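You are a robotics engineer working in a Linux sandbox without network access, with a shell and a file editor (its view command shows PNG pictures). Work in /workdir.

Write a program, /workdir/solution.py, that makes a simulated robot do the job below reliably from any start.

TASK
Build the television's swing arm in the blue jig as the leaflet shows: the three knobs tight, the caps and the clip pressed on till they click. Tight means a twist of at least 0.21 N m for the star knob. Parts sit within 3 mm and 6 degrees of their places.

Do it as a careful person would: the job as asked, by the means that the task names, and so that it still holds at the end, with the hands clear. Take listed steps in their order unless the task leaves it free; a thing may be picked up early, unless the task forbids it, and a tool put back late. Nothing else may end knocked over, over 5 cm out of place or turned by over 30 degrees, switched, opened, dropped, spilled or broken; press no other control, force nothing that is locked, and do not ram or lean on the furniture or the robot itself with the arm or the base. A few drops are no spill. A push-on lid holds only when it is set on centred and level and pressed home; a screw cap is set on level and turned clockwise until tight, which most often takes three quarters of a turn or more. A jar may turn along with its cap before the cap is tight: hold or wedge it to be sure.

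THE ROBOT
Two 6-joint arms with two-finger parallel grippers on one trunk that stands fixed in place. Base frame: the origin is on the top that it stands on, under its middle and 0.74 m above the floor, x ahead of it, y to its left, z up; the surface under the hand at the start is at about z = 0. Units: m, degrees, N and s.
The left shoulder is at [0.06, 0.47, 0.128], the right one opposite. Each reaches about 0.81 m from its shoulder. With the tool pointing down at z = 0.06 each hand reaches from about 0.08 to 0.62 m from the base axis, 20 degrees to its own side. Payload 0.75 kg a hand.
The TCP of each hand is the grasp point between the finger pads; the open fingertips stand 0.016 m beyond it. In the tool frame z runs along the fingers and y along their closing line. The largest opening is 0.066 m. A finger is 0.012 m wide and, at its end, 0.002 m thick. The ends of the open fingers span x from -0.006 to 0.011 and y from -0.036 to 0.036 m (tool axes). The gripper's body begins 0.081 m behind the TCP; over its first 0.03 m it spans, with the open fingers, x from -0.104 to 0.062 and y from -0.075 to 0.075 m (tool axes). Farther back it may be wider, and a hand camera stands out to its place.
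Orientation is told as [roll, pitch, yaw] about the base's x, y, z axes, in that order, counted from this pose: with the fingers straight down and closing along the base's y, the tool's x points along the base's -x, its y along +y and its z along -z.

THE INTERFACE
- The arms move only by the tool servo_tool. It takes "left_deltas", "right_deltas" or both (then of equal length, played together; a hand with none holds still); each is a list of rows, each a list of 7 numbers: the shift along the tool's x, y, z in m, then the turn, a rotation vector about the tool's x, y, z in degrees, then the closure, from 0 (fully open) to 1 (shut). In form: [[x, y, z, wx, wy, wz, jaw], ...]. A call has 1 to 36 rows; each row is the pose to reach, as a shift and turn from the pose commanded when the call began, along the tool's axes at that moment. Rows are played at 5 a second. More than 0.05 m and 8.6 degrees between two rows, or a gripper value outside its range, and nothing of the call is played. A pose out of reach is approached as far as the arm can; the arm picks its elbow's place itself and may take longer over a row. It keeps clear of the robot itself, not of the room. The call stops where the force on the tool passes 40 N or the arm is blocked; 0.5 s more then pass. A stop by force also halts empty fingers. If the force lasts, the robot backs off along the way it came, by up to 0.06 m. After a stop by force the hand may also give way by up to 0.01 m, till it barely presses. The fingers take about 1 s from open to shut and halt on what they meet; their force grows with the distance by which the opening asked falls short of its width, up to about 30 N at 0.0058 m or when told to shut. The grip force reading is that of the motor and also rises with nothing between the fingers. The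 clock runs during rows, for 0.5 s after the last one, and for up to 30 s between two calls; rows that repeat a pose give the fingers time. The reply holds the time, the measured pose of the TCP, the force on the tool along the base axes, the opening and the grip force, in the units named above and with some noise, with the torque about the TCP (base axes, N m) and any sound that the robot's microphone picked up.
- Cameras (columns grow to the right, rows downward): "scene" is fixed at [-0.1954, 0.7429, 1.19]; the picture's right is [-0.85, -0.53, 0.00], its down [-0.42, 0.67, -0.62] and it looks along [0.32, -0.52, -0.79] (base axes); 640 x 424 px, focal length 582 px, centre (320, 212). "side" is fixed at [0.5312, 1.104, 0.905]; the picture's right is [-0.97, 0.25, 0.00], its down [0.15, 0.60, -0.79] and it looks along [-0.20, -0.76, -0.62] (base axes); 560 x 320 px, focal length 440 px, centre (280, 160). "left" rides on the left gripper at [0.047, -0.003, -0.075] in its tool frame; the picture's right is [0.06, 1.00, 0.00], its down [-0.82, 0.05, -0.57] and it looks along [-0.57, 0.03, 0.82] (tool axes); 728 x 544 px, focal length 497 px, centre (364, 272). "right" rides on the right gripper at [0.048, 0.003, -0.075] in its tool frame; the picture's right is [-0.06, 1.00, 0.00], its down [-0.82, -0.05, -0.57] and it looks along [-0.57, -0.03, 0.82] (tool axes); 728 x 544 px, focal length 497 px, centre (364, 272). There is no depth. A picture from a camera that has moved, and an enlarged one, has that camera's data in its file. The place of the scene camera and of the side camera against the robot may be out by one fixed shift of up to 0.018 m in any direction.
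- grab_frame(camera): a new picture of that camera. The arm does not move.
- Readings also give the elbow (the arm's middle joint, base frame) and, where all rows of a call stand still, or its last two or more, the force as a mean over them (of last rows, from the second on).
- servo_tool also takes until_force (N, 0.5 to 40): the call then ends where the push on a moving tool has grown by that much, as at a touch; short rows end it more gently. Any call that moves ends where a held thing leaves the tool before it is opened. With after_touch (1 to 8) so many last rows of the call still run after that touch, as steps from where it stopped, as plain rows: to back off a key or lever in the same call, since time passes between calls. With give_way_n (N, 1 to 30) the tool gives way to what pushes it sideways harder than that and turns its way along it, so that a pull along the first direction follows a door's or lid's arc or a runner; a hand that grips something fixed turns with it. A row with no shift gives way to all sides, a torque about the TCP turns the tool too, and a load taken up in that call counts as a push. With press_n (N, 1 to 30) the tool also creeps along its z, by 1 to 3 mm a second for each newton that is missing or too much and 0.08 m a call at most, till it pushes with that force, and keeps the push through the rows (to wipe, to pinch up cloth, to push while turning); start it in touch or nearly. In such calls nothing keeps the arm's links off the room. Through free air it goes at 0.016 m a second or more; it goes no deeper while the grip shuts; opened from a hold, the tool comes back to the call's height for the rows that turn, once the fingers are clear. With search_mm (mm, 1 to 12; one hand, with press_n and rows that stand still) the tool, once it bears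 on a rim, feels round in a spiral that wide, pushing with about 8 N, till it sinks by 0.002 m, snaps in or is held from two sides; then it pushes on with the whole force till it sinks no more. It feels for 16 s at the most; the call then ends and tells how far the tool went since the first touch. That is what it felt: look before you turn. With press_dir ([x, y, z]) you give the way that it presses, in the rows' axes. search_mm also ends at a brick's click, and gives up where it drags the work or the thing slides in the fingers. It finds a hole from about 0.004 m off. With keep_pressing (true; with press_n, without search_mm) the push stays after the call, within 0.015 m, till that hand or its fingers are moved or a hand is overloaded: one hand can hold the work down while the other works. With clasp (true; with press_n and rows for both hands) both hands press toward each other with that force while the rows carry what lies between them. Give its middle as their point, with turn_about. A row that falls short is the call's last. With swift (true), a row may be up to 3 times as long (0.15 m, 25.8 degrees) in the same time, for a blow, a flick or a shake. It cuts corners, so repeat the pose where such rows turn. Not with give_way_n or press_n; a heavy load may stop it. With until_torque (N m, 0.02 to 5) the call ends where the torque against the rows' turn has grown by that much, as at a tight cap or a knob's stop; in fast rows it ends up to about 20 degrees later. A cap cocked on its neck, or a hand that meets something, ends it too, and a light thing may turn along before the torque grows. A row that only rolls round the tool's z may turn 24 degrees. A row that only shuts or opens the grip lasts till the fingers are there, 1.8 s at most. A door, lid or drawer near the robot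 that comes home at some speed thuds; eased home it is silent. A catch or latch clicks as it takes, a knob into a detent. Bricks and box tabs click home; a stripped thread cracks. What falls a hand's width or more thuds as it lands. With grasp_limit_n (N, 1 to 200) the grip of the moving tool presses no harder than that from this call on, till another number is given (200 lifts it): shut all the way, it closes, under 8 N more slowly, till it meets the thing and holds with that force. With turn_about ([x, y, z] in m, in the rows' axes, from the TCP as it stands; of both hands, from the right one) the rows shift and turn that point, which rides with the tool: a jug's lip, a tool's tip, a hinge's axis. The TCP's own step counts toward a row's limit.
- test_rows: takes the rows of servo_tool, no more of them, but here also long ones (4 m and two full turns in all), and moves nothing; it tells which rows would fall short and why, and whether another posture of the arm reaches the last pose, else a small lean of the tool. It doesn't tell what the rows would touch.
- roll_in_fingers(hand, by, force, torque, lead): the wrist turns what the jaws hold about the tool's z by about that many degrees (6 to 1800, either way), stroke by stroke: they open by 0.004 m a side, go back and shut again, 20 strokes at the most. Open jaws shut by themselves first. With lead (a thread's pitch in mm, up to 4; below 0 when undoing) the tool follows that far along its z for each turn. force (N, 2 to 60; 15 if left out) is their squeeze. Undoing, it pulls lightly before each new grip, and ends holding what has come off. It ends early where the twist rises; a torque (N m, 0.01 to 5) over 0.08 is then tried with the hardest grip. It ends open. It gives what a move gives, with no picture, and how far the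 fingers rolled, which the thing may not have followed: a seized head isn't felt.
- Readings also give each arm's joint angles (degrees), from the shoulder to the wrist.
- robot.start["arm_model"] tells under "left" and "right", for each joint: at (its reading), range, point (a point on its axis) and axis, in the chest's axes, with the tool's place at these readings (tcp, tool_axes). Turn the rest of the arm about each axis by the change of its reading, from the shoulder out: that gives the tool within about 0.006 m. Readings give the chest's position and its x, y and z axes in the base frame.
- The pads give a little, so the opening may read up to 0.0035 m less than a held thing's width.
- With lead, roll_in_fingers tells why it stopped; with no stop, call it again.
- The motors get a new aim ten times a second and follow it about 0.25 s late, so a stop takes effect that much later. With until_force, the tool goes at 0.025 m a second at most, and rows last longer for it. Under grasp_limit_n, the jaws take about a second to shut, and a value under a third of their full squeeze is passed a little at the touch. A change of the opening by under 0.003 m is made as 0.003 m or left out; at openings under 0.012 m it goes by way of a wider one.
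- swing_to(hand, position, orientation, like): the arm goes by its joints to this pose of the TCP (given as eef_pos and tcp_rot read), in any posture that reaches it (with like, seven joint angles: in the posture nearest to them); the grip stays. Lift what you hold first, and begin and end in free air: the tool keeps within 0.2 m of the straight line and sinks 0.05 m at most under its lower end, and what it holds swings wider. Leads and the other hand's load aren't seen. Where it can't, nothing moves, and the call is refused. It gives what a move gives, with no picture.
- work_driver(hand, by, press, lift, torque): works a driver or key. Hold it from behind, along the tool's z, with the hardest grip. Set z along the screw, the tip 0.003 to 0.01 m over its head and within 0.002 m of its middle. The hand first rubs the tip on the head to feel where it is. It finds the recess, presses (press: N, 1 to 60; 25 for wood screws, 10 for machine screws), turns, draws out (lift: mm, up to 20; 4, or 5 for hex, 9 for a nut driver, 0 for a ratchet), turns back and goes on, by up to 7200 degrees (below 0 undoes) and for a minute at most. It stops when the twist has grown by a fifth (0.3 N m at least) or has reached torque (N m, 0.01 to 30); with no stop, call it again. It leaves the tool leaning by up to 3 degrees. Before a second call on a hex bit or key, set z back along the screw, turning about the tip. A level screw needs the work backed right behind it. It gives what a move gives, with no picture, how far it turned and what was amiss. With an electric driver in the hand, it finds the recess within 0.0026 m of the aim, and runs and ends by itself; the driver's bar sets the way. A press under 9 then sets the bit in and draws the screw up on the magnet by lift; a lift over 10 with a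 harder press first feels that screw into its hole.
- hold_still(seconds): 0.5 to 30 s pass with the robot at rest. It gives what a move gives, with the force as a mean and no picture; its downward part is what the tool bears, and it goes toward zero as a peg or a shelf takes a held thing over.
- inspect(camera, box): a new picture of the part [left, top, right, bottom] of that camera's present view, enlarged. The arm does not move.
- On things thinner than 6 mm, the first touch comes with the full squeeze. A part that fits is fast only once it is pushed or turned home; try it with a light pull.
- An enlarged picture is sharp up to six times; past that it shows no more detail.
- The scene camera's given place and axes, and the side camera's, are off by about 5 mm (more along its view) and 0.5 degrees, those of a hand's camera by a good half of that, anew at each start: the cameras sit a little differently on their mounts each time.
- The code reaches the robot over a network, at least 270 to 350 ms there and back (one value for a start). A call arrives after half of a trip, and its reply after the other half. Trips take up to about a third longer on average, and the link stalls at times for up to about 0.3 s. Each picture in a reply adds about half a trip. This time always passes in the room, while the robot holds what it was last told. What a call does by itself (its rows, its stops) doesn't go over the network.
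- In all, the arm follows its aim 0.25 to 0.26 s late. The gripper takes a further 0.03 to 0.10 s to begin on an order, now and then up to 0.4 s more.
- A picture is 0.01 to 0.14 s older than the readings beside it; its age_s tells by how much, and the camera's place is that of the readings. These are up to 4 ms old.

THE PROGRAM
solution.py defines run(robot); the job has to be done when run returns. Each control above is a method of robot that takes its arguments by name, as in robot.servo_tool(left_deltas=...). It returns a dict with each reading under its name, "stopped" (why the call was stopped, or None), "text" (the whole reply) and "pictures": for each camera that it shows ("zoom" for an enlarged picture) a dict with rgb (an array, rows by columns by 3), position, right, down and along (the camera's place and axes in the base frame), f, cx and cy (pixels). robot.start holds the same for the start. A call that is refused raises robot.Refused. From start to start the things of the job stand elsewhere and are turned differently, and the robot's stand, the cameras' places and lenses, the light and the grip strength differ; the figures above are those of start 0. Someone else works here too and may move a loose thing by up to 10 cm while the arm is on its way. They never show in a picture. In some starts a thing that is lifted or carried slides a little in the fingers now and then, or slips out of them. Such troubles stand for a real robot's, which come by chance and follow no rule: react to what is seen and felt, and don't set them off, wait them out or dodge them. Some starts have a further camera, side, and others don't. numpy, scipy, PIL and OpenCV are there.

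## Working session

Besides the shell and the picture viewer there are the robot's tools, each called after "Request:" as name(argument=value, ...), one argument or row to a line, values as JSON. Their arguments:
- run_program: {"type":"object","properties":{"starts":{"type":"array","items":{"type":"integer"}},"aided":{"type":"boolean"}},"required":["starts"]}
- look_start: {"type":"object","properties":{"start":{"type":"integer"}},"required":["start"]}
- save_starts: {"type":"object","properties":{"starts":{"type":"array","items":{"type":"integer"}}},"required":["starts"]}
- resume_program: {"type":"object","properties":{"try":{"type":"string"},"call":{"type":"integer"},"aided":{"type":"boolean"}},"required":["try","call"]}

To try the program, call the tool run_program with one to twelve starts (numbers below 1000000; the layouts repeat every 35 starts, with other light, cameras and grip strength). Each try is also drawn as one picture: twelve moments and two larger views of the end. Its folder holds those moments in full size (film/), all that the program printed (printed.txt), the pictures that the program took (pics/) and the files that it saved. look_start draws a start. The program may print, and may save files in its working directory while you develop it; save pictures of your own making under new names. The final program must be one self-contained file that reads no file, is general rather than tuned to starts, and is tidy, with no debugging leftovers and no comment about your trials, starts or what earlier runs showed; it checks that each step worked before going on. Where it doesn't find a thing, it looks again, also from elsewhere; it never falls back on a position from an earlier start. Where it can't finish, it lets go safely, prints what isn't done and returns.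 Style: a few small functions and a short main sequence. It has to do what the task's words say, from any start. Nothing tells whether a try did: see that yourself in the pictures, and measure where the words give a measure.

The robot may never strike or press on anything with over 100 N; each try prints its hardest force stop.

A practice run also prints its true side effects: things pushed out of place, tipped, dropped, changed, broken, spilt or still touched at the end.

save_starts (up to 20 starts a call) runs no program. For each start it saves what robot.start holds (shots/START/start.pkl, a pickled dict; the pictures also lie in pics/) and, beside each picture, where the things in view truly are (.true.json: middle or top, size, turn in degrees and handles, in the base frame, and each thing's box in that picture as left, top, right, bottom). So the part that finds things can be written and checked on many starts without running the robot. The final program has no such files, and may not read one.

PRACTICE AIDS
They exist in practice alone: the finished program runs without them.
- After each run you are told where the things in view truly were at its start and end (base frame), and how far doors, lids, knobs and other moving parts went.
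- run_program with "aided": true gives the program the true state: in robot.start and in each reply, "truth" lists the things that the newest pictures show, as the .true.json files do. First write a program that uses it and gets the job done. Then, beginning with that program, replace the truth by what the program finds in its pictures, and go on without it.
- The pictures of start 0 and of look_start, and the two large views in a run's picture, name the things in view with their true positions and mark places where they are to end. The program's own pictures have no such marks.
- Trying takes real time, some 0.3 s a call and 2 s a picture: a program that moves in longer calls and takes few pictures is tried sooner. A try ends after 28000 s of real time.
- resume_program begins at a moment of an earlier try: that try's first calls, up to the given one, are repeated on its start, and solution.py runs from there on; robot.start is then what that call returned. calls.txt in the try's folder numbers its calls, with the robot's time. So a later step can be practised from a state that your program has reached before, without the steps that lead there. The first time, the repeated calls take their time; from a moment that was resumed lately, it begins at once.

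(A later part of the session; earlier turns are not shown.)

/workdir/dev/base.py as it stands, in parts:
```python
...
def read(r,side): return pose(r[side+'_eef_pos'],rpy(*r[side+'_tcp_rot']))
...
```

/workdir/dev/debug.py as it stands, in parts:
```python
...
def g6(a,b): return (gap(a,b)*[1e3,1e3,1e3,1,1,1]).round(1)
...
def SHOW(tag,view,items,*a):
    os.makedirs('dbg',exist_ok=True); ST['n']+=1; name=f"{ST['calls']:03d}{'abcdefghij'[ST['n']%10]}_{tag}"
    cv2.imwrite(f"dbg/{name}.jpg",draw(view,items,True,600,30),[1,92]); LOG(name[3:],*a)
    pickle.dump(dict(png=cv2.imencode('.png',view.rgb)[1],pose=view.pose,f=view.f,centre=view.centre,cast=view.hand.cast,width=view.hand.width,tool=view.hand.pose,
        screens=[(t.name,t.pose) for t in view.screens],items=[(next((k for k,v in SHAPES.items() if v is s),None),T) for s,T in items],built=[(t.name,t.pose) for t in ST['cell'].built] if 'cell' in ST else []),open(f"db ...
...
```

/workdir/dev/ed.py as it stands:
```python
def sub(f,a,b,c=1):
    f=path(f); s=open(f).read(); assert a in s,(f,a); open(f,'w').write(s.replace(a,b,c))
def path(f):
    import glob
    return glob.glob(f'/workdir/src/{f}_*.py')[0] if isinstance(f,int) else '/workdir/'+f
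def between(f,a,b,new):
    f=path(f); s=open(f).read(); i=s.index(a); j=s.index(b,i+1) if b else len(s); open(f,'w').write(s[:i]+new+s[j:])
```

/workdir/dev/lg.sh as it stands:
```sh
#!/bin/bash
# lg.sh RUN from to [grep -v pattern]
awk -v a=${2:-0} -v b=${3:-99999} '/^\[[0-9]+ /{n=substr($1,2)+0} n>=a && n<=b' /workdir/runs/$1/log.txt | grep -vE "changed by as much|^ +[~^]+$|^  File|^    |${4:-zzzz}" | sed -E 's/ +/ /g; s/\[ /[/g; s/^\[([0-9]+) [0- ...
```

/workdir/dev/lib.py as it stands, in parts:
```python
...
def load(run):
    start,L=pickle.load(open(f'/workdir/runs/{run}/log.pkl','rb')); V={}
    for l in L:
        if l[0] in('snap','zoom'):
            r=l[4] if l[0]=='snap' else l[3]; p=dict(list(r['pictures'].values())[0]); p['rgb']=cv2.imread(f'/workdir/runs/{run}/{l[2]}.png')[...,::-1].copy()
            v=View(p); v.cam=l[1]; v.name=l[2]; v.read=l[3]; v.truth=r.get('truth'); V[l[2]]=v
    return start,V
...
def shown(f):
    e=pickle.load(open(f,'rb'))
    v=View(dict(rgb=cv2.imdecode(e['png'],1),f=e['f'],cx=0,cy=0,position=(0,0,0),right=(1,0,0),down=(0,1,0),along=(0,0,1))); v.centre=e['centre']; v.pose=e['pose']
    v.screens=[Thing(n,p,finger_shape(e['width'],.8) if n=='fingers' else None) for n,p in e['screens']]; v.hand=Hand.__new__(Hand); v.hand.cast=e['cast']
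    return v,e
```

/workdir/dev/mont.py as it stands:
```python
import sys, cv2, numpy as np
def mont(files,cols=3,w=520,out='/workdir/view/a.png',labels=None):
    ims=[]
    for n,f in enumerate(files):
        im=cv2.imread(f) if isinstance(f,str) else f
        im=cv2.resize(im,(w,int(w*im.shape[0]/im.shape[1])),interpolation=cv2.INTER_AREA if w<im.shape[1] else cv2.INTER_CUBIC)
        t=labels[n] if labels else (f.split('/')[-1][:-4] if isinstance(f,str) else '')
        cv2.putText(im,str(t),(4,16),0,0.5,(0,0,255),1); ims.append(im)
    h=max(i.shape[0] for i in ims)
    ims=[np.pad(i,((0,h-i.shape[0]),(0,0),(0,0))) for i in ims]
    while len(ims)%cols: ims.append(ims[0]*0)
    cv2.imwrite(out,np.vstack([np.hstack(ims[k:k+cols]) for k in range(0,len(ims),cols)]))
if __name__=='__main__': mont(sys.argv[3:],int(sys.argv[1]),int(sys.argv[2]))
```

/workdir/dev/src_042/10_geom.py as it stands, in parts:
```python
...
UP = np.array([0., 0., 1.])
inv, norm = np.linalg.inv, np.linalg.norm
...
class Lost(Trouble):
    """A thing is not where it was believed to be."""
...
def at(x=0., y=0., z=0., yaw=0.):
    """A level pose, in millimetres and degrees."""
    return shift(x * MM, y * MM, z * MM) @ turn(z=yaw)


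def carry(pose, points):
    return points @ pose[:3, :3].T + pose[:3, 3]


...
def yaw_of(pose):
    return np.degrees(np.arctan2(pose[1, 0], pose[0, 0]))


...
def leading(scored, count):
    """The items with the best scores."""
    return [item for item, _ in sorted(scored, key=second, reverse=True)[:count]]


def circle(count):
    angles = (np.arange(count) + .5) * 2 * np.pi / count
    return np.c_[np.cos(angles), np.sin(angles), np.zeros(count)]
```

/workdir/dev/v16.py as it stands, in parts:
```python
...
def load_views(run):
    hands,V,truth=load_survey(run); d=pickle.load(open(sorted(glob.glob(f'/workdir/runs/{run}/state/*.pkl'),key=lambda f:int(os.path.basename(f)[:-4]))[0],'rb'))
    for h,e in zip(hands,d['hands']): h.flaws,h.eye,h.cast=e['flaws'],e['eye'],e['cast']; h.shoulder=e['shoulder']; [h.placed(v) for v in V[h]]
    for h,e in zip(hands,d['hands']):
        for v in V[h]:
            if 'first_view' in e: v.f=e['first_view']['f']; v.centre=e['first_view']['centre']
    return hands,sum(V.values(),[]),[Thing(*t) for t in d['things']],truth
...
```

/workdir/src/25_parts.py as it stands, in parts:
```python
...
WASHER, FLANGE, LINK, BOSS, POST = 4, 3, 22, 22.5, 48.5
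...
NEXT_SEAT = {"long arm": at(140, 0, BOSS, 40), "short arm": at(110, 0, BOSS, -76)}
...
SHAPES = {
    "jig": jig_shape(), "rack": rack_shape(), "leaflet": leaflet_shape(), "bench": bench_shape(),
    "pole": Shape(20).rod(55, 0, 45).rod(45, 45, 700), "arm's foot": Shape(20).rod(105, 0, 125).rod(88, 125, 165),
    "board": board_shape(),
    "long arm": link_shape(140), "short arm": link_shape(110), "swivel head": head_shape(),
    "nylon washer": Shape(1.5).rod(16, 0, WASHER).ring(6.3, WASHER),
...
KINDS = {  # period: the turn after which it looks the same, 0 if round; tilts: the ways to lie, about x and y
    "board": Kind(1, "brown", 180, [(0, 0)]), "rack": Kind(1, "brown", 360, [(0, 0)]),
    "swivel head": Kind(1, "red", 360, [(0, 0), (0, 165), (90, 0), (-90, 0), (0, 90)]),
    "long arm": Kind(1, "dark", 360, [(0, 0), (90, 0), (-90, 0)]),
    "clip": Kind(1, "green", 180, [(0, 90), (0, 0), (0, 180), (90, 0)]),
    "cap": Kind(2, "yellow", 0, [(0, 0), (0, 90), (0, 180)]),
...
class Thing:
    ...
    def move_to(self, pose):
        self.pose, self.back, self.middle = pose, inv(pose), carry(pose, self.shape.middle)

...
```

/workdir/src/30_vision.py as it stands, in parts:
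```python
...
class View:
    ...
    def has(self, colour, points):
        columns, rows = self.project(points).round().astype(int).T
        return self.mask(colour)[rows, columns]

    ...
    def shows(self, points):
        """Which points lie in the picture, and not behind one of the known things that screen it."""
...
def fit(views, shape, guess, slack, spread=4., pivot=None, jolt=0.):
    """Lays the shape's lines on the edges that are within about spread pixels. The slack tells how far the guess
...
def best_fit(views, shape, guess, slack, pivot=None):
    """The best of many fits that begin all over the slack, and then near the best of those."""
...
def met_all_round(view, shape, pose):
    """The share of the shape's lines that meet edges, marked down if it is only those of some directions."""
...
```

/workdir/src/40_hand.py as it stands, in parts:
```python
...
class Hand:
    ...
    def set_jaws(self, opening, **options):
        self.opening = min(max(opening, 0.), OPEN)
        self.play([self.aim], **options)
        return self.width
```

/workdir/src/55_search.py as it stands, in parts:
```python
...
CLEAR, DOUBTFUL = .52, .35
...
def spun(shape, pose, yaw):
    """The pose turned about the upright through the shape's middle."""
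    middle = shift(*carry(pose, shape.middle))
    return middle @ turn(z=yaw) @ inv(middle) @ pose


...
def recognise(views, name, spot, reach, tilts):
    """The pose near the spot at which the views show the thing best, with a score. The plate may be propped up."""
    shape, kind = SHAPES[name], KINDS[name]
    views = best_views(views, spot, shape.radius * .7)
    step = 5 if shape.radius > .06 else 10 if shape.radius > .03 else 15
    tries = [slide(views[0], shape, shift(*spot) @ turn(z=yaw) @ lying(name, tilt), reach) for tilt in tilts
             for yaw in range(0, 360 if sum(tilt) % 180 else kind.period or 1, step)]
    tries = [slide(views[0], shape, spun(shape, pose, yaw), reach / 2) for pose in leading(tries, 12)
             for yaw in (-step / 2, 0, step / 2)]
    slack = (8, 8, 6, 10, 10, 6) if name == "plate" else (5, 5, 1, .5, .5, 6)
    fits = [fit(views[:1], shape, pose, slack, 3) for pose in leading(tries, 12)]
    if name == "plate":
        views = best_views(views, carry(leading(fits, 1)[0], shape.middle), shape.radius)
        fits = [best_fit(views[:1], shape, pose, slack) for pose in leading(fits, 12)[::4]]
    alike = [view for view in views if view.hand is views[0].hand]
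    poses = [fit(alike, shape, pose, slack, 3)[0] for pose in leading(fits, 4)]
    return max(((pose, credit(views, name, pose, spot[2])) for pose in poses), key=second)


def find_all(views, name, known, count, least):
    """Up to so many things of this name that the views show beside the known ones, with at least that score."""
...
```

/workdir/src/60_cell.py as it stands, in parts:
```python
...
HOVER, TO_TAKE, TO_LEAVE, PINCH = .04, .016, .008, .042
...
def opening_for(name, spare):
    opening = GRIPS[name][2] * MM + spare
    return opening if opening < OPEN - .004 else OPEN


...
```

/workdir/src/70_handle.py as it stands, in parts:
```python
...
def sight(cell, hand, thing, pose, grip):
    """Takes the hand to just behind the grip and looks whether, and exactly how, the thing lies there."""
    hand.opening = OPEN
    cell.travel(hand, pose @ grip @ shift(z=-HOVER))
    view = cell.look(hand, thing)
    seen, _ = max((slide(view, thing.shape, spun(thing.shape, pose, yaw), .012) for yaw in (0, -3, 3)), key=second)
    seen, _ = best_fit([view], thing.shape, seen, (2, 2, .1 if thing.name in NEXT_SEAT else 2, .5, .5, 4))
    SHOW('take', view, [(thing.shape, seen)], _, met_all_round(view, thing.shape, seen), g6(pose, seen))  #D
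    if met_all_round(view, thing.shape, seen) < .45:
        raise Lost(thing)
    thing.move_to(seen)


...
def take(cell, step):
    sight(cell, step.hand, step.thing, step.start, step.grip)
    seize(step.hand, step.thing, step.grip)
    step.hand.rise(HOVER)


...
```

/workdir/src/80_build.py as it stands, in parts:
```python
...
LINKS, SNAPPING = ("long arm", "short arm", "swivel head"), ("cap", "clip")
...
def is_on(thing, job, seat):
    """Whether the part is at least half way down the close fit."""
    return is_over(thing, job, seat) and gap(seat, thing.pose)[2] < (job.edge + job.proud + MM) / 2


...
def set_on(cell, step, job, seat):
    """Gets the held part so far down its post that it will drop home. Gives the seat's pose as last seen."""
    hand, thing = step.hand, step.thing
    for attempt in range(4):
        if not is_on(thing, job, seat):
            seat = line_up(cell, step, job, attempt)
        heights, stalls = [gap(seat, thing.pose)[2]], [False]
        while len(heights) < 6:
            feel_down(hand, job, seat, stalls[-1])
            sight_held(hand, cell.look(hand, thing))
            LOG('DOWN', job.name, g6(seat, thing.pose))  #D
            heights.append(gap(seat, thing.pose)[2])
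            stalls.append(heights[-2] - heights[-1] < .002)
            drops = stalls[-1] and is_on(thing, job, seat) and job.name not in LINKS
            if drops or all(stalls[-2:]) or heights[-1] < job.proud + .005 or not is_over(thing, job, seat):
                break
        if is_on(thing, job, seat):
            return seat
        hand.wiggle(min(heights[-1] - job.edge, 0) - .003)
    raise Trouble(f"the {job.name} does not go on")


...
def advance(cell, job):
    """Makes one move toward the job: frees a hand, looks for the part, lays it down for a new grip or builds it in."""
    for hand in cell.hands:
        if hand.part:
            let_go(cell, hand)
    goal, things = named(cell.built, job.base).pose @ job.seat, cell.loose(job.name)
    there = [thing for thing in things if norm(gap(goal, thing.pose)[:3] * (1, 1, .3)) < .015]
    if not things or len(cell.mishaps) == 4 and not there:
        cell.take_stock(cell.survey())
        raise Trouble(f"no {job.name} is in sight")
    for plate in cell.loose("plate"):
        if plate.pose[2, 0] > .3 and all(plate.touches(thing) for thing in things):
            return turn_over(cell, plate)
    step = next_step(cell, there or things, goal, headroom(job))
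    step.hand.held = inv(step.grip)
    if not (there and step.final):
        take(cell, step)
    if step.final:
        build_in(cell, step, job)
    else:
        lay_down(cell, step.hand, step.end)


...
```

```bash
cd /workdir && cat > /tmp/e2.py <<'E'
from ed import *
sub(55,'''    alike = [view for view in views if view.hand is views[0].hand]
    poses = [fit(alike, shape, pose, slack, 3)[0] for pose in leading(fits, 4)]
''','''    alike = [view for view in views if view.hand is views[0].hand]
    poses = [fit(alike, shape, pose, slack, 3)[0] for pose in leading(fits, 4)]
    poses += [fit(alike, shape, spun(shape, pose, 180), slack, 3)[0] for pose in poses if name in NEXT_SEAT]
''')
sub(70,'''    if met_all_round(view, thing.shape, seen) < .45:
        raise Lost(thing)
    thing.move_to(seen)
''','''    score, end_for_end = met_all_round(view, thing.shape, seen), spun(thing.shape, seen, 180)
    if score < .45 or thing.name in NEXT_SEAT and met_all_round(view, thing.shape, end_for_end) > score + .05:
        raise Lost(thing)
    thing.move_to(seen)
''')
sub(80,'''    if not (there and step.final):
        take(cell, step)
''','''    if there and step.final:
        step.hand.set_jaws(opening_for(job.name, TO_LEAVE))
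    else:
        take(cell, step)
''')
sub(80,'''        if not is_on(thing, job, seat):
            seat = line_up''','''        if not is_on(thing, job, seat) or job.name == "clip":  # Nothing guides the clip along the arm.
            seat = line_up''')
E
dev/py /tmp/e2.py; cat dev/lib.py dev/v16.py | cut -c1-260
```

```text
import glob, pickle, json, sys, os, time
sys.path.insert(0,'/workdir/dev')
for f in sorted(glob.glob('/workdir/src/*.py')): exec(compile(open(f).read(),f,'exec'))
from mont import mont
LOG=SHOW=TRUE=lambda *a,**k:None
np.set_printoptions(suppress=True,linewidth=200,precision=4)
def load(run):
    start,L=pickle.load(open(f'/workdir/runs/{run}/log.pkl','rb')); V={}
    for l in L:
        if l[0] in('snap','zoom'):
            r=l[4] if l[0]=='snap' else l[3]; p=dict(list(r['pictures'].values())[0]); p['rgb']=cv2.imread(f'/workdir/runs/{run}/{l[2]}.png')[...,::-1].copy()
            v=View(p); v.cam=l[1]; v.name=l[2]; v.read=l[3]; v.truth=r.get('truth'); V[l[2]]=v
    return start,V
def draw(view,items,crop=True,size=None,pad=15):
    pts=[view.trace(view.lines(s,T),T)[0] for s,T in items]; allp=np.concatenate(pts); H,W=view.rgb.shape[:2]
    x0,y0,w,h=0,0,W,H
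    if crop and len(allp):
        c=(allp.min(0)+allp.max(0))/2; e=(allp.max(0)-allp.min(0))+2*pad; w=max(e[0],e[1]*4/3); h=w*3/4; x0,y0=c[0]-w/2,c[1]-h/2
    k=(size or 728)/w
    im=cv2.warpAffine(np.ascontiguousarray(view.rgb[...,::-1]),np.array([[k,0,-x0*k],[0,k,-y0*k]]),(int(w*k+.5),int(h*k+.5)),flags=cv2.INTER_CUBIC)
    im=(255*(im/255.)**.7).astype(np.uint8)
    for p,col in zip(pts,[(0,255,0),(255,0,255),(255,255,0),(0,255,255)]*9):
        for u,v in p: cv2.circle(im,(int((u-x0)*k*16),int((v-y0)*k*16)),10,col,-1,cv2.LINE_AA,4)
    return im
def refine(make,par,free,obs,rounds=(3,2,1.5,1,1)):
    """obs: list of [view,pose,slack]; joint fit of shape parameters and per-view poses"""
    from scipy.spatial import cKDTree
    par=dict(par); p0=dict(par); prior=[o[1].copy() for o in obs]; n=len(free)
    for sp in rounds:
        cache={}
        N=n+6*len(obs); A=np.eye(N); b=np.zeros(N); A[:n,:n]/=4; b[:n]=-np.array([par[k]-p0[k] for k in free])/4; sc=[]
        for i,(v,T,sl) in enumerate(obs):
            kw=getattr(v,'kw',{})
            if str(kw) not in cache: cache[str(kw)]=make(**{**par,**kw}),[make(**{**par,**kw,k:par[k]+.05}) for k in free]
            S,Sd=cache[str(kw)]; ln=v.lines(S,T)
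            if len(ln[0])<8: sc.append(0); continue
            J,off,w=edge_terms(v,ln,T,sp); scale=np.array(sl)*([MM]*3+[np.pi/180]*3); Jp=np.zeros((len(off),n)); sc.append(w.mean())
            for j,D in enumerate(Sd):
                P,t=D.outline(carry(inv(T),v.pose[:3,3])); _,idx=cKDTree(np.c_[P,t*.01]).query(np.c_[ln[0],ln[1]*.01])
                d=P[idx]-ln[0]; tm=unit(t[idx]+ln[1]); d-=tm*(d*tm).sum(1,keepdims=True); d[norm(d,axis=1)>.4*MM]=0
                Jp[:,j]=(J[:,:3]*d).sum(1)/.05
            Jf=np.c_[Jp,J*scale]; ix=np.r_[:n,n+6*i:n+6*i+6]
            A[np.ix_(ix,ix)]+=Jf.T*w@Jf; b[ix]+=Jf.T*w@off
            b[ix[n:]]-=gap(np.eye(4),inv(prior[i])@T)/MM**np.array([1,1,1,0,0,0])/sl
        x=np.linalg.solve(A,b)
        for j,k in enumerate(free): par[k]+=x[j]
        for i,o in enumerate(obs):
            s=x[n+6*i:n+6*i+6]*o[2]; o[1]=o[1]@shift(*s[:3]*MM)@turn(*s[3:])
    print({k:round(float(par[k]),2) for k in free},np.round(sc[:12],2))
    return par

import inspect
def defaults(f): return {k:p.default for k,p in inspect.signature(f).parameters.items()}
DOWN_=turn(y=180)
def tool_of(r,side):
    T=shift(*r[side+'_eef_pos']); T[:3,:3]=Rotation.from_euler('xyz',r[side+'_tcp_rot'],degrees=True).as_matrix(); return T@DOWN_
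def g6(a,b): return gap(a,b)*[1e3,1e3,1e3,1,1,1]
def load_survey(run):
    out,truth=pickle.load(open(f'/workdir/runs/{run}/survey.pkl','rb')); hands=[]; views={}
    for side,o in out.items():
        h=Hand.__new__(Hand); h.side=side; h.shoulder=o.get('shoulder',np.array([.06,.47 if side=='left' else -.47,.128])); h.flaws=np.zeros(12); h.drift=np.eye(4); h.eye=h.mount=o['mount']; h.part=None; h.width=OPEN
        vs=[]
        for png,j in o['views']:
            v=View(dict(rgb=cv2.imdecode(png,1),f=o.get('f',497),cx=364,cy=272,position=(0,0,0),right=(1,0,0),down=(0,1,0),along=(0,0,1)))
            v.joints=j; v.fingers=finger_shape(OPEN,.8); v.hand=h; vs.append(h.placed(v))
        h.joints=j; hands.append(h); views[h]=vs
    return hands,views,truth
def calibrated(run):
    hands,V,truth=load_survey(run); views=sum(V.values(),[])
    for h in hands: find_eye(h,V[h]); [h.placed(v) for v in V[h]]
    return hands,views,find_jig(hands,views),truth
def mosaic(views,frame=np.eye(4),xr=(-.15,.85),yr=(-1,1),res=.003):
    G=np.mgrid[xr[1]:xr[0]:-res,yr[1]:yr[0]:-res,0:1].transpose(1,2,3,0)[:,:,0]; G=carry(frame,G); im=np.zeros(G.shape,np.uint8); best=np.full(G.shape[:2],9.)
    for v in views:
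        d=norm(G-v.pose[:3,3],axis=2); ok=d<best; ok[ok]=v.shows(G[ok]); c,r=v.project(G[ok]).round().astype(int).T; im[ok]=v.rgb[r,c,::-1]; best[ok]=d[ok]
    return im
RUNS=['011_start%d'%k for k in(0,3,5,8,11,12,21,22)]+['010_start16','010_start26']
def offline_cell(run):
    f=f'/tmp/cell_{run}.pkl'
    if not os.path.exists(f):
        views,furn,truth=surveyed(run); hands=[views[0].hand,views[-1].hand]; x=([h.__dict__ for h in hands],[(t.name,t.pose) for t in find_things(views,furn)]); pickle.dump(x,open(f,'wb'))
    hs,ts=pickle.load(open(f,'rb')); c=Cell.__new__(Cell); c.hands=[Hand.__new__(Hand) for _ in hs]
    for h,d in zip(c.hands,hs): h.__dict__=d; h.home=shift(.3, h.shoulder[1] * .95, HIGH) @ DOWN
    c.things=[Thing(*t) for t in ts]; c.built=c.things[:1]; c.mishaps=[]; return c
def surveyed(run):
    """calibrated views (cached), furniture, truth"""
    f=f'/tmp/cal_{run}.pkl'; hands,V,truth=load_survey(run); views=sum(V.values(),[])
    if not os.path.exists(f):
        for h in hands: find_eye(h,V[h]); [h.placed(v) for v in V[h]]
        furn=find_furniture(hands,views,find_jig(hands,views)); pickle.dump(([(h.flaws,h.eye,h.cast) for h in hands],[(t.name,t.pose) for t in furn]),open(f,'wb'))
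    hs,ts=pickle.load(open(f,'rb'))
    for h,d in zip(hands,hs): h.flaws,h.eye,h.cast=d; [h.placed(v) for v in V[h]]
    return views,[Thing(*t) for t in ts],truth
def kept(f):
    d=pickle.load(open(f,'rb')); vs=[]
    for e in d['views']:
        v=View(dict(rgb=cv2.imdecode(e['png'],1),f=e['f'],cx=0,cy=0,position=(0,0,0),right=(1,0,0),down=(0,1,0),along=(0,0,1))); v.centre=e['centre']; v.pose=e['pose']
        v.screens=[Thing(n,p,finger_shape(e['width'],.8)) for n,p in e['screens']]; v.hand=next((u.hand for u in vs if (u.hand.cast==e['cast']).all()),Hand.__new__(Hand)); v.hand.cast=e['cast']; vs.append(v)
    return vs,[Thing(*t) for t in d['things']],d['truth']
def first_state(run):
    fs=sorted(glob.glob(f'/workdir/runs/{run}/state/*.pkl'),key=lambda f:int(os.path.basename(f)[:-4]))
    return [Thing(*t) for t in pickle.load(open(fs[0],'rb'))['things']] if fs else offline_cell(run).things
def state(run,call):
    d=pickle.load(open(f'/workdir/runs/{run}/state/{call}.pkl','rb'))
    c=Cell.__new__(Cell); c.things=[Thing(*t) for t in d['things']]; c.built=[c.things[i] for i in d['built']]; c.hands=[]; c.furniture=[t for t in c.things if t.name not in KINDS and t.name!='jig']
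    for h in d['hands']: c.hands.append(Hand.__new__(Hand)); c.hands[-1].__dict__={**h,'part':None}
    c.mishaps=[]
    return c
def shown(f):
    e=pickle.load(open(f,'rb'))
    v=View(dict(rgb=cv2.imdecode(e['png'],1),f=e['f'],cx=0,cy=0,position=(0,0,0),right=(1,0,0),down=(0,1,0),along=(0,0,1))); v.centre=e['centre']; v.pose=e['pose']
    v.screens=[Thing(n,p,finger_shape(e['width'],.8) if n=='fingers' else None) for n,p in e['screens']]; v.hand=Hand.__new__(Hand); v.hand.cast=e['cast']
    return v,e
import lib
from lib import *
def load_views(run):
    hands,V,truth=load_survey(run); d=pickle.load(open(sorted(glob.glob(f'/workdir/runs/{run}/state/*.pkl'),key=lambda f:int(os.path.basename(f)[:-4]))[0],'rb'))
    for h,e in zip(hands,d['hands']): h.flaws,h.eye,h.cast=e['flaws'],e['eye'],e['cast']; h.shoulder=e['shoulder']; [h.placed(v) for v in V[h]]
    for h,e in zip(hands,d['hands']):
        for v in V[h]:
            if 'first_view' in e: v.f=e['first_view']['f']; v.centre=e['first_view']['centre']
    return hands,sum(V.values(),[]),[Thing(*t) for t in d['things']],truth
if __name__=='__main__':
  for run in sys.argv[1:]:
    hands,views,st,truth=load_views(run); jig=named(st,'jig'); lf=named(st,'leaflet'); t=time.time()
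    views=[screened(v,[jig,*robot_parts(hands)]) for v in views]
    ns=[len(v.lines(lf.shape,lf.pose)[0]) for v in views]
    sc=[]
    for y in range(-120,121,20):
        p,s=fit(views,lf.shape,lf.pose@at(0,y),(20,20,2,.5,1,3),8); sc.append((int(g6(np.eye(4),inv(jig.pose)@p)[0]),round(float(s),2)))
    print(run,round(time.time()-t),views[0].f,[n for n in ns if n>8],sc,flush=True)
```

```bash
cd /workdir && cat > /tmp/x6.py <<'E'
import lib
from lib import *
from v16 import load_views
hands,views,st,truth=load_views('043_start168'); furn=[t for t in st if t.name not in KINDS or t.name in('board','rack','swivel head')]
lib.LOG=print
t=find_all(views,'long arm',furn,1,CLEAR); print(yaw_of(t[0].pose),[ (x['name'],x['centre'],x['yaw']) for x in truth if 'long' in x['name']])
out=[]
for f in sorted(glob.glob('/workdir/runs/04[123]*/dbg/*a_take.pkl')):
    e=pickle.load(open(f,'rb'))
    if len(out)==0: print(e.keys(), [ (type(a),) for a in e.get('items',[])][:1])
    out.append(1); break
E
dev/py /tmp/x6.py; grep -n -A14 "^def SHOW" dev/debug.py | cut -c1-330
```

```text
long arm [([0.092, 0.197, 0.033], 0.76)]
-145.76126904595088 [('long arm', [0.09, 0.196, 0.035], -146.0)]
dict_keys(['png', 'pose', 'f', 'centre', 'cast', 'width', 'tool', 'screens', 'items', 'built']) [(<class 'tuple'>,)]
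19:def SHOW(tag,view,items,*a):
20-    os.makedirs('dbg',exist_ok=True); ST['n']+=1; name=f"{ST['calls']:03d}{'abcdefghij'[ST['n']%10]}_{tag}"
21-    cv2.imwrite(f"dbg/{name}.jpg",draw(view,items,True,600,30),[1,92]); LOG(name[3:],*a)
22-    pickle.dump(dict(png=cv2.imencode('.png',view.rgb)[1],pose=view.pose,f=view.f,centre=view.centre,cast=view.hand.cast,width=view.hand.width,tool=view.hand.pose,
23-        screens=[(t.name,t.pose) for t in view.screens],items=[(next((k for k,v in SHAPES.items() if v is s),None),T) for s,T in items],built=[(t.name,t.pose) for t in ST['cell'].built] if 'cell' in ST else []),open(f"dbg/{name}.pkl",'wb'))
24-class Spy:
25-    def __init__(s,r): s.r=r; s.start=r.start; s.Refused=r.Refused
26-    def __getattr__(s,name):
27-        def call(**k):
28-            if os.path.exists('/workdir/dev/ABORT'): raise SystemError('aborted')
29-            ST['calls']+=1; ST['n']=-1; r=getattr(s.r,name)(**k); ST['clock']=r.get('clock',ST['clock']); ST['last']=r
30-            if r.get('truth'): ST['truth']=r['truth']
31-            with open('replies.txt','a') as f: print(ST['calls'],name,{a:(len(b) if 'deltas' in a else b) for a,b in k.items()},r['text'].replace('\n',' | '),file=f)
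32-            if r.get('stopped') and 'changed by as much' not in r['stopped']: LOG('STOPPED',r['stopped'].replace('; the commanded pose is now the measured one',''))
33-            for l in r['text'].split('\n'):
```

```bash
cd /workdir && cat > /tmp/x6.py <<'E'
import lib
from lib import *
import collections
S=collections.defaultdict(list)
for f in sorted(glob.glob('/workdir/runs/04[123]*/dbg/*a_take.pkl')):
    v,e=shown(f); n,T=e['items'][0]; sh=SHAPES[n]
    s=met_all_round(v,sh,T); S[n].append(round(float(s),2))
    if n in NEXT_SEAT:
        r=met_all_round(v,sh,spun(sh,T,180))
        if r>s-.15: print(f[14:],n,round(s,2),round(r,2))
for n,s in S.items(): print(n,len(s),sorted(s)[:14])
E
dev/py /tmp/x6.py
```

```text
041_start83/dbg/157a_take.pkl long arm 0.63 0.48
043_start140/dbg/143a_take.pkl long arm 0.69 0.61
043_start156/dbg/124a_take.pkl long arm 0.68 0.58
043_start168/dbg/137a_take.pkl long arm 0.52 0.45
nylon washer 153 [0.79, 0.8, 0.8, 0.8, 0.81, 0.81, 0.81, 0.81, 0.82, 0.82, 0.82, 0.82, 0.82, 0.82]
bush 157 [0.02, 0.03, 0.04, 0.04, 0.06, 0.07, 0.08, 0.09, 0.11, 0.12, 0.17, 0.25, 0.29, 0.64]
long arm 41 [0.42, 0.52, 0.57, 0.62, 0.63, 0.63, 0.68, 0.68, 0.69, 0.69, 0.71, 0.72, 0.72, 0.72]
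steel washer 156 [0.23, 0.26, 0.45, 0.52, 0.56, 0.58, 0.6, 0.6, 0.61, 0.61, 0.62, 0.63, 0.64, 0.64]
knob 170 [0.05, 0.07, 0.08, 0.1, 0.67, 0.69, 0.7, 0.7, 0.7, 0.7, 0.71, 0.72, 0.72, 0.72]
short arm 47 [0.53, 0.57, 0.57, 0.59, 0.6, 0.6, 0.6, 0.6, 0.61, 0.61, 0.61, 0.61, 0.61, 0.62]
swivel head 64 [0.58, 0.6, 0.6, 0.6, 0.61, 0.61, 0.61, 0.62, 0.62, 0.63, 0.63, 0.64, 0.64, 0.65]
plate 59 [0.05, 0.08, 0.09, 0.32, 0.57, 0.59, 0.61, 0.64, 0.66, 0.66, 0.67, 0.67, 0.67, 0.67]
cap 71 [0.07, 0.76, 0.79, 0.8, 0.81, 0.81, 0.81, 0.82, 0.82, 0.82, 0.83, 0.84, 0.84, 0.84]
clip 83 [0.04, 0.11, 0.53, 0.56, 0.56, 0.58, 0.58, 0.58, 0.59, 0.59, 0.6, 0.6, 0.6, 0.6]
```

```bash
cd /workdir && cat > /tmp/x6.py <<'E'
import lib
from lib import *
for f in sorted(glob.glob('/workdir/runs/04[123]*/dbg/*a_take.pkl')):
    v,e=shown(f); n,T=e['items'][0]; sh=SHAPES[n]
    if n in NEXT_SEAT:
        s=met_all_round(v,sh,T); s0=fit([v],sh,T,(2,2,.1,.5,.5,4),1)[1]
        p,r0=best_fit([v],sh,spun(sh,T,180),(2,2,.1,.5,.5,4))
        r=met_all_round(v,sh,p)
        if r>s-.1: print(f[14:],n,round(s,2),round(r,2),round(s0,2),round(r0,2))
E
dev/py /tmp/x6.py
```

```text
041_start83/dbg/157a_take.pkl long arm 0.63 0.56 0.72 0.75
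041_start89/dbg/126a_take.pkl long arm 0.68 0.62 0.68 0.62
041_start90/dbg/377a_take.pkl short arm 0.65 0.57 0.64 0.57
042_start125/dbg/332a_take.pkl short arm 0.61 0.53 0.61 0.53
042_start129/dbg/128a_take.pkl long arm 0.75 0.66 0.75 0.72
043_start140/dbg/143a_take.pkl long arm 0.69 0.66 0.69 0.66
043_start142/dbg/149a_take.pkl long arm 0.74 0.69 0.74 0.69
043_start146/dbg/143a_take.pkl long arm 0.77 0.73 0.77 0.73
043_start147/dbg/126a_take.pkl long arm 0.63 0.55 0.63 0.57
043_start147/dbg/141a_take.pkl long arm 0.57 0.56 0.57 0.59
043_start156/dbg/124a_take.pkl long arm 0.68 0.62 0.68 0.63
043_start160/dbg/351a_take.pkl short arm 0.65 0.55 0.65 0.55
043_start168/dbg/137a_take.pkl long arm 0.52 0.84 0.52 0.84
043_start168/dbg/174a_take.pkl long arm 0.42 0.71 0.45 0.71
043_start173/dbg/135a_take.pkl long arm 0.75 0.67 0.76 0.73
```

```bash
cd /workdir && cat > /tmp/e3.py <<'E'
from ed import *
between(70,'''    seen, _ = best_fit([view], thing.shape, seen, (2, 2, .1''','''    thing.move_to(seen)''','''    slack = (2, 2, .1 if thing.name in NEXT_SEAT else 2, .5, .5, 4)
    seen, _ = best_fit([view], thing.shape, seen, slack)
    SHOW('take', view, [(thing.shape, seen)], _, met_all_round(view, thing.shape, seen), g6(pose, seen))  #D
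    end_for_end, _ = best_fit([view], thing.shape, spun(thing.shape, seen, 180), slack)
    score, rival = (met_all_round(view, thing.shape, way) for way in (seen, end_for_end))
    if score < .45 or thing.name in NEXT_SEAT and score < rival - .1:
        raise Lost(thing)
''')
E
dev/py /tmp/e3.py; dev/lg.sh 043_start165 195 232 "eased" | cut -c1-150; dev/lg.sh 043_start165 712 745 "eased" | cut -c1-150;  dev/lg.sh 043_start173 540 575 "eased" | cut -c1-150
```

```text
195 a_held 0.3116 [3. -1.5 -18.3 1.1 30.2 -0.4]
195 TRUE steel washer [0.355, 0.285, 0.125] 139.0 tilt 62 [0.107, 0.143] 
195 tool 32.9938 14.851 -0.0009
195 b_work 0.7176 [-0.7 0.5 0.3 0.1 -0.3 0. ]
200 stage [0.2 -0.5 11.5 -0.7 -0.5 0.1]
201 wiggled [1.3 -1.7 -5.6 -0.1 0.7 0.1]
202 pressed [335.798 301.687 86.864] [-5.9 3. 7.4] [-5.44, 1.86, 7.97]
203 down [0.3 -1.6 13. -0. 1.2 -0. ]
204 a_held 0.5007 [10.1 -0.7 5.7 -0.3 -4.2 0.1]
204 TRUE steel washer [0.338, 0.304, 0.096] -175.0 tilt 90 [0.077, 0.116] 
204 DOWN steel washer [-1.3 6.8 5.1 -4.1 0.4 -0.2]
205 tool 36.8765 10.6298 0.0043
205 vantage [(-80, 0, 1.65)]
207 a_held 0.4204 [-16.5 0.6 -22.2 -2.9 -2.1 1.8]
207 TRUE steel washer [0.332, 0.373, 0.136] 176.0 tilt 86 [0.117, 0.156] 
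207 tool 35.735 8.9842 -0.0064
207 TROUBLE the steel washer sits askew in the fingers
207 let go steel washer None
211 step steel washer left -0.53 final [0.305 0.447 0.035] 2.0392 [0.336 0.303 0.062] 5.0 [-27.844 -1.542 121.966 -6.6 55.698 56.789]
213 a_take 0.2614 0.2558 [5.6 4.8 -12. 0. 0.1 0.2]
213 TROUBLE the steel washer has got lost
221 steel washer [([0.317, 0.451, 0.0], 0.8)]
221 step steel washer left -0.5 final [0.317 0.451 -0.002] 0.0586 [0.336 0.303 0.062] 0.0 [-30.537 0.239 119.658 -1.659 58.963 51.466]
224 a_take 0.4473 0.4469 [-0.9 -0.8 0.3 -0. 0. -0. ]
224 TROUBLE the steel washer has got lost
232 steel washer [([0.317, 0.451, 0.001], 0.8)]
232 step steel washer left -0.52 final [0.317 0.451 -0.001] 0.334 [0.336 0.303 0.062] 0.0 [-30.537 0.239 119.658 -1.659 58.963 51.466]
713 a_stack 0.5624 [0.1 0.5 -0. 0.2 -0.5 -0. ]
713 b_sits 0.7938 [-0.2 0. 0.8 -1.8 0.8 -0.1]
713 TRUE steel washer [0.352, 0.071, 0.124] 64.0 tilt 0 [0.122, 0.126] ERR [0.3 2.5 1. ]
713 SAVED 14 built
713 step knob right -2.12 [0.027 -0.078 -0. ] 25.0841 [0.17 0. 0. ] 25.0 [85.186 49.513 55.334 -17.433 92.005 -33.568]
718 a_take 0.9137 0.9116 [-0.8 -0.7 1.5 -0.1 -0.6 -0.1]
720 stage [7.8 -8.2 25.1 -0.5 0.6 -0.1]
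721 again [7.8 -8.1 25.1 -0.5 0.6 -0.1]
722 again [7.8 -8.1 25.1 -0.5 0.6 -0.1]
722 missed [7.9 -6.7 25.3 0.3 0.5 -0.1]
722 TROUBLE the right hand does not get at the knob
722 step knob right -2.74 [0.027 -0.079 0.001] 24.9866 [0.17 0. 0. ] 25.0 [85.186 49.513 55.334 -17.433 92.005 -33.568]
728 a_take 0.935 0.9301 [-0.4 0.9 0.7 0.5 0.1 0. ]
730 stage [-3.3 -7.6 25.4 -0.3 0.2 0.3]
731 again [-3.3 -7.6 25.4 -0.3 0.2 0.3]
732 again [-3.3 -7.6 25.4 -0.3 0.2 0.3]
732 missed [-3.6 -6.2 25.7 0.4 0.3 0.3]
732 TROUBLE the right hand does not get at the knob
732 step knob right -2.84 [0.026 -0.078 0.002] 29.9843 [0.21 -0.03 0. ] 30.0 [81.695 47.233 61.404 -21.561 91.506 -36.001]
738 a_take 0.9193 0.919 [0.5 -1.2 -0.4 -0.2 0.3 -0. ]
740 stage [-0.1 -0.9 3.5 0. -0. -0.5]
742 width 0.0315 [-0.1 -1.2 -0.9 0.4 -0.2 -0.4]
540 stage [-0.3 1.9 6.2 0.4 -0. -0.1]
542 width 0.0286 [-0.2 0.2 0.1 0.2 0.3 -0.2]
543 tool 36.3757 0.3246 0.0027
543 vantage [(20, 0, 1.73)]
545 a_held 0.6413 [0. -0. 0.9 0.2 0. 0. ]
545 TRUE nylon washer [0.343, 0.051, 0.175] 83.0 tilt 1 [0.173, 0.178] 
545 tool 36.5348 0.1875 0.0032
545 b_work 0.7588 [0.4 0.6 0.1 -0.3 -0.1 -1.2]
549 stage [0.2 0.3 8.8 -0.3 -0.4 -0.1]
553 STOPPED  the held thing left the tool
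553 slipped [0.5 2. 23.4 0.7 0.2 -1.2]
562 nylon washer []
```

```bash
cd /workdir && sed -i 's/if score < .45 or thing.name in NEXT_SEAT/if score < .4 or thing.name in NEXT_SEAT/' src/70_handle.py; dev/lg.sh 043_start165 170 195 "eased" | cut -c1-150; dev/py dev/mont.py 3 420 $(ls runs/043_start165/dbg/{18,19,20}*held.jpg runs/043_start165/dbg/18*work.jpg)
```

```text
170 a_take 0.6719 0.6679 [-0.6 1. 0.8 -0. 0.2 0.2]
172 stage [0. -0.3 5.6 -0.2 -0.2 -0.1]
176 width 0.0288 [-3.8 -0.6 1.5 -0.5 0. -0.1]
177 tool 35.3046 0.4996 0.005
177 vantage [(20, 0, 1.75)]
180 a_held 0.7626 [-0.1 -0. -0.5 0.2 -0.5 -0. ]
180 TRUE steel washer [0.34, 0.283, 0.114] 99.0 tilt 1 [0.112, 0.117] 
180 tool 34.979 0.0779 0.005
180 b_work 0.7152 [-1. 1.6 0.1 -0.1 0.6 -0.5]
184 stage [-0.1 -1.5 4.5 -0. 0.2 -0.3]
185 again [-0.3 0.1 3.2 0.1 0.3 -0.1]
187 wiggled [0.3 0.8 -1.4 0.1 0. 0.3]
188 pressed [335.753 302.749 95.691] [-2.6 0.2 7. ] [-3.0, 0.7, 7.68]
189 down [-0.2 0.6 17.7 0.2 0.4 0.3]
190 a_held 0.8588 [-0.1 0. -1.2 -0.3 -14.9 -0. ]
190 TRUE steel washer [0.337, 0.307, 0.084] 99.0 tilt 15 [0.077, 0.09] 
190 DOWN steel washer [-0.4 0.7 19.2 -14.6 -1.3 0.6]
191 STOPPED  it sank and bears again, or is held from two sides
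191 pressed [334.87 306.988 86.333] [3.9 -3.3 5.2] [-0.04, 0.58, 6.59]
191 down search [-1.6 5.5 10. -11.5 1.6 0.8]
192 a_held 0.5487 [-2. 1.6 14.8 -0.3 -0.4 0.3]
192 TRUE steel washer [0.336, 0.312, 0.077] 157.0 tilt 73 [0.057, 0.097] 
192 DOWN steel washer [-0.7 4.5 -5.1 -11.8 1.3 0.4]
193 tool 34.1871 15.3835 0.005
193 vantage [(20, 18, 1.84)]
195 a_held 0.3116 [3. -1.5 -18.3 1.1 30.2 -0.4]
195 TRUE steel washer [0.355, 0.285, 0.125] 139.0 tilt 62 [0.107, 0.143] 
195 tool 32.9938 14.851 -0.0009
195 b_work 0.7176 [-0.7 0.5 0.3 0.1 -0.3 0. ]
```

View /workdir/view/a.png

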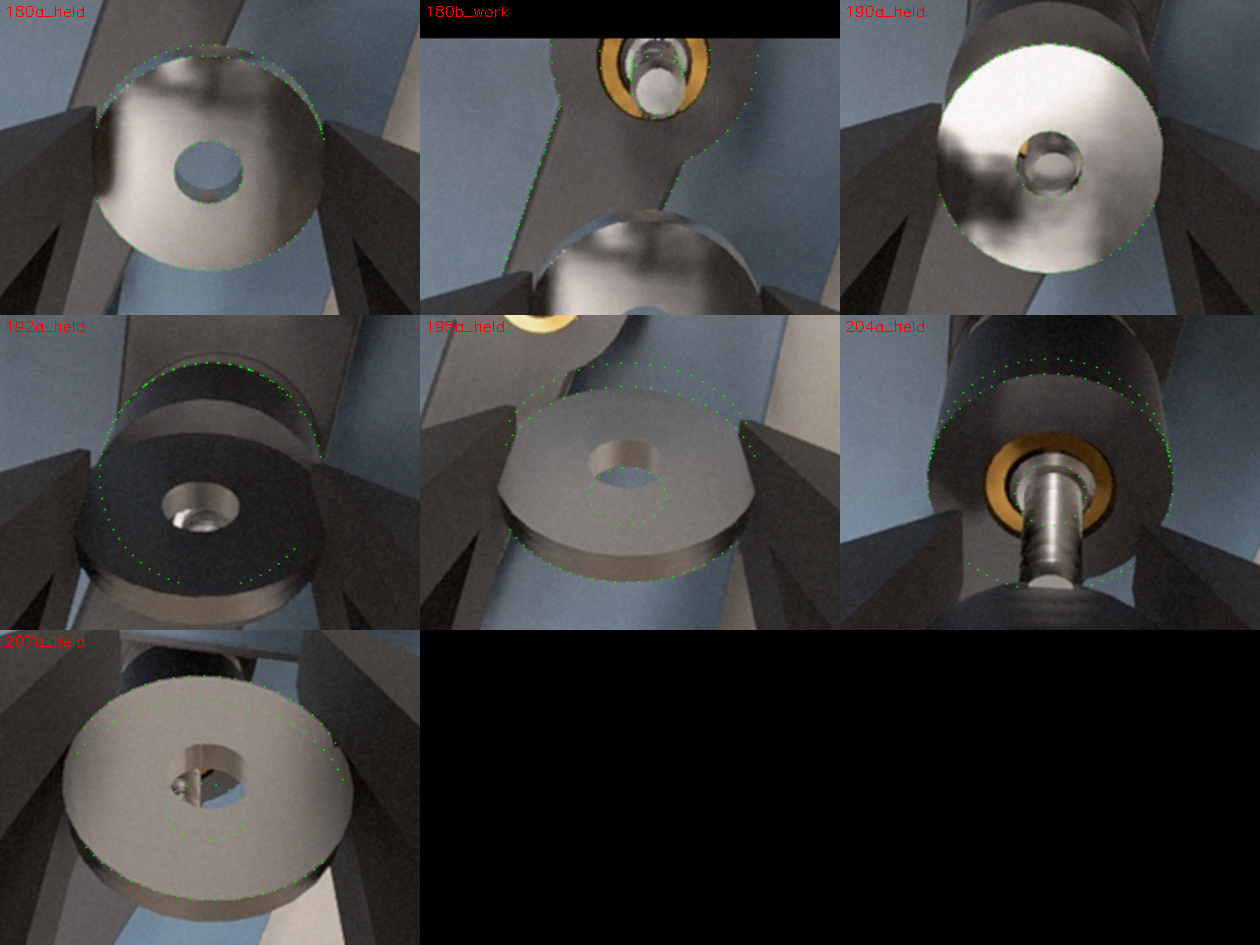

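```bash
cd /workdir && cat > /tmp/x7.py <<'E'
import lib,re,collections
from lib import *
Z=collections.defaultdict(list); H=collections.defaultdict(list)
for f in glob.glob('/workdir/runs/04[123]*/log.txt'):
    L=open(f).read().split('\n'); sc=None
    for l in L:
        m=re.search(r'_held ([\d.]+) \[(.*)\]',l)
        if m: sc=float(m[1]); d=np.array(m[2].split(),float)
        m=re.search(r'DOWN (.*) \[(.*)\]',l)
        if m:
            Z[m[1]].append(float(m[2].split()[2])); H[m[1]].append(sc)
            if norm(d[:3])>6: print(f[14:27],l[:70],sc,d)
for n in Z: print(n,sorted(Z[n])[:6],[round(x,2) for x in sorted(H[n])[:8]])
R=[[],[]]
for f in sorted(glob.glob('/workdir/runs/04[123]*/dbg/*b_sits.pkl')):
    v,e=shown(f); n,T=e['items'][0]
    if n=='steel washer' or n in LINKS:
        if n in LINKS: T=T@at(z=LINK)
        face=carry(T,circle(24)*.0075-UP*.001); face=face[v.shows(face)]
        R[n in LINKS].append((round(float(v.has('brown',face).sum()/max(len(face),1)),2),len(face),f[14:27]+f[-16:-9]))
print(sorted(R[0])[::-1][:8]); print(sorted(R[1])[:14]); print(len(R[1]),np.median([r[0] for r in R[1]]))
E
dev/py /tmp/x7.py
```

```text
042_start116/ [158 361s] DOWN long arm [ 3.   0.9 22.  10.  -3.4  0.3] 0.6823 [  3.5   0.1 -14.1  -0.2  10.6  -0.1]
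042_start107/ [179 425s] DOWN long arm [ 2.7  0.  21.4 10.1 -2.6  0. ] 0.6826 [  0.4  -0.  -14.8   0.7  10.9  -0. ]
043_start168/ [156 368s] DOWN long arm [-2.5 -3.8 37.5 17.5 -4.3 -0.3] 0.4506 [ -1.6  -0.5 -21.6   0.   17.9  -0.2]
042_start125/ [692 1646s] DOWN plate [-2.3 -4.6 18.9 -0.9 -0.7  0.7] 0.5297 [10.3  0.8 -2.6  0.5  2.1  0.4]
043_start141/ [157 363s] DOWN long arm [ 1.4 -1.1 21.1 10.1 -2.6 -0. ] 0.659 [  0.4   0.1 -15.5   0.6  11.3   0.1]
043_start141/ [160 380s] DOWN long arm [-1.2  1.3  0.5  0.9 -0.3  0.7] 0.6715 [  0.4  -0.8  13.8  -1.3 -12.5  -0.5]
042_start133/ [136 317s] DOWN long arm [ 1.3 -1.4 21.2 10.2 -3.   0.5] 0.5948 [  0.2  -0.3 -15.6   0.2  11.   -0.2]
042_start133/ [139 328s] DOWN long arm [-0.5  0.6 -0.2  0.5 -0.2  0.7] 0.6429 [  0.3   0.2  11.9  -0.1 -10.1   0.2]
042_start133/ [751 1800s] DOWN plate [-0.9 -1.5  5.   0.5 -0.3 -0.3] 0.7839 [-2.4 -0.   6.7 -0.2  0.1 -0.1]
042_start137/ [138 329s] DOWN long arm [ 2.7 -3.1 20.9  9.7 -2.4 -2. ] 0.7108 [ -0.1   1.1 -14.3  -0.4  10.2   0.8]
041_start90/l [393 935s] DOWN short arm [-2.2  0.5 -1.4 -0.2 -0.3  1.1] 0.6586 [-0.6 -0.3 -6.4  0.5  4.9 -0.2]
043_start156/ [384 888s] DOWN short arm [ 1.2 -1.4 15.3  8.9  4.6  0.2] 0.4652 [ -3.1   0.2 -12.9   0.4  11.8   0.1]
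041_start79/l [152 351s] DOWN long arm [ 1.8  0.5 23.3 12.1 -1.5 -0.2] 0.7102 [ -1.3   0.4 -15.8  -1.3 -12.3  -0.4]
042_start120/ [678 1609s] DOWN plate [ 3.   1.5 -3.1 -0.5  0.9  0. ] 0.6733 [-5.4 -0.9  4.8 -0.2  0.  -0.1]
043_start165/ [192 446s] DOWN steel washer [ -0.7   4.5  -5.1 -11.8   1.3   0.4] 0.5487 [-2.   1.6 14.8 -0.3 -0.4  0.3]
043_start165/ [204 485s] DOWN steel washer [-1.3  6.8  5.1 -4.1  0.4 -0.2] 0.5007 [10.1 -0.7  5.7 -0.3 -4.2  0.1]
042_start105/ [370 894s] DOWN short arm [ 2.  -3.2 17.2 10.1  5.1 -0.7] 0.6122 [ -4.5   0.3 -15.5   0.   13.3   0.3]
042_start105/ [373 908s] DOWN short arm [ 1.2 -2.  -1.2 -0.3  0.1 -0.7] 0.635 [ 3.8  0.5  7.1  0.2 -8.8  0.2]
043_start173/ [153 356s] DOWN long arm [ 1.6  1.4 21.5 10.1 -2.6  0.4] 0.674 [  0.4  -0.1 -15.2   0.6  10.7  -0.1]
043_start143/ [156 353s] DOWN long arm [-0.9  0.8 21.7  8.8 -1.5  0.2] 0.7821 [ -0.2   0.9 -12.5  -0.7  -8.9  -0.4]
043_start143/ [159 361s] DOWN long arm [-1.   1.5 -0.7  0.1  0.8  0.5] 0.7161 [ 1.8  0.2  6.3 -0.4  8.  -0.1]
043_start147/ [159 365s] DOWN long arm [ 0.9  1.9 22.   9.7 -3.3 -0.3] 0.6519 [  4.3   0.8 -13.   -1.3   9.7   0.1]
043_start147/ [162 386s] DOWN long arm [-1.5 -0.6 -0.1 -0.2 -0.9  0.4] 0.644 [ -2.9  -0.   11.6  -0.4 -11.6  -0.1]
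nylon washer [-0.4, -0.4, -0.3, -0.1, -0.1, -0.1] [0.56, 0.57, 0.58, 0.58, 0.59, 0.6, 0.62, 0.62]
bush [-0.3, -0.3, -0.2, -0.2, -0.2, -0.2] [0.6, 0.63, 0.64, 0.64, 0.64, 0.65, 0.65, 0.66]
long arm [-3.3, -2.2, -1.7, -1.4, -0.7, -0.5] [0.45, 0.54, 0.59, 0.64, 0.64, 0.65, 0.66, 0.66]
steel washer [-5.1, -1.1, -0.6, -0.6, -0.5, -0.5] [0.5, 0.55, 0.6, 0.61, 0.61, 0.64, 0.66, 0.68]
knob [-0.6, 0.2, 1.4, 6.3, 6.4, 6.4] [0.53, 0.54, 0.54, 0.56, 0.58, 0.59, 0.59, 0.59]
short arm [-3.6, -3.5, -2.8, -2.8, -2.6, -2.4] [0.47, 0.6, 0.61, 0.61, 0.61, 0.61, 0.63, 0.63]
swivel head [-0.6, -0.3, -0.2, -0.2, -0.2, -0.1] [0.33, 0.35, 0.39, 0.5, 0.54, 0.56, 0.58, 0.58]
plate [-6.9, -6.0, -5.6, -3.1, 0.9, 1.2] [0.51, 0.53, 0.55, 0.6, 0.6, 0.61, 0.61, 0.61]
cap [0.5, 1.1, 1.1, 1.5, 1.8, 1.9] [0.68, 0.71, 0.72, 0.74, 0.75, 0.76, 0.76, 0.77]
clip [-0.4, 0.5, 0.8, 0.9, 1.1, 1.1] [0.53, 0.54, 0.56, 0.57, 0.57, 0.57, 0.58, 0.58]
[(0.05, 20, '041_start83/dbg/663b'), (0.0, 24, '041_start79/dbg/404b'), (0.0, 23, '041_start79/dbg/402b'), (0.0, 22, '041_start83/dbg/424b'), (0.0, 20, '043_start173/bg/220b'), (0.0, 20, '043_start168/bg/661b'), (0.0, 20, '043_start168/bg/253b'), (0.0, 20, '043_start165/bg/255b')]
[(0.0, 17, '042_start112/bg/661b'), (0.05, 20, '042_start112/bg/644b'), (0.08, 24, '041_start83/dbg/178b'), (0.1, 20, '042_start112/bg/646b'), (0.11, 19, '042_start112/bg/642b'), (0.11, 19, '042_start112/bg/663b'), (0.26, 19, '042_start112/bg/665b'), (0.42, 24, '043_start165/bg/667b'), (0.55, 20, '041_start83/dbg/637b'), (0.67, 24, '043_start147/bg/166b'), (0.75, 20, '043_start160/bg/145b'), (0.8, 20, '041_start92/dbg/367b'), (0.8, 20, '042_start129/bg/557b'), (0.8, 20, '042_start137/bg/605b')]
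109 0.95
```

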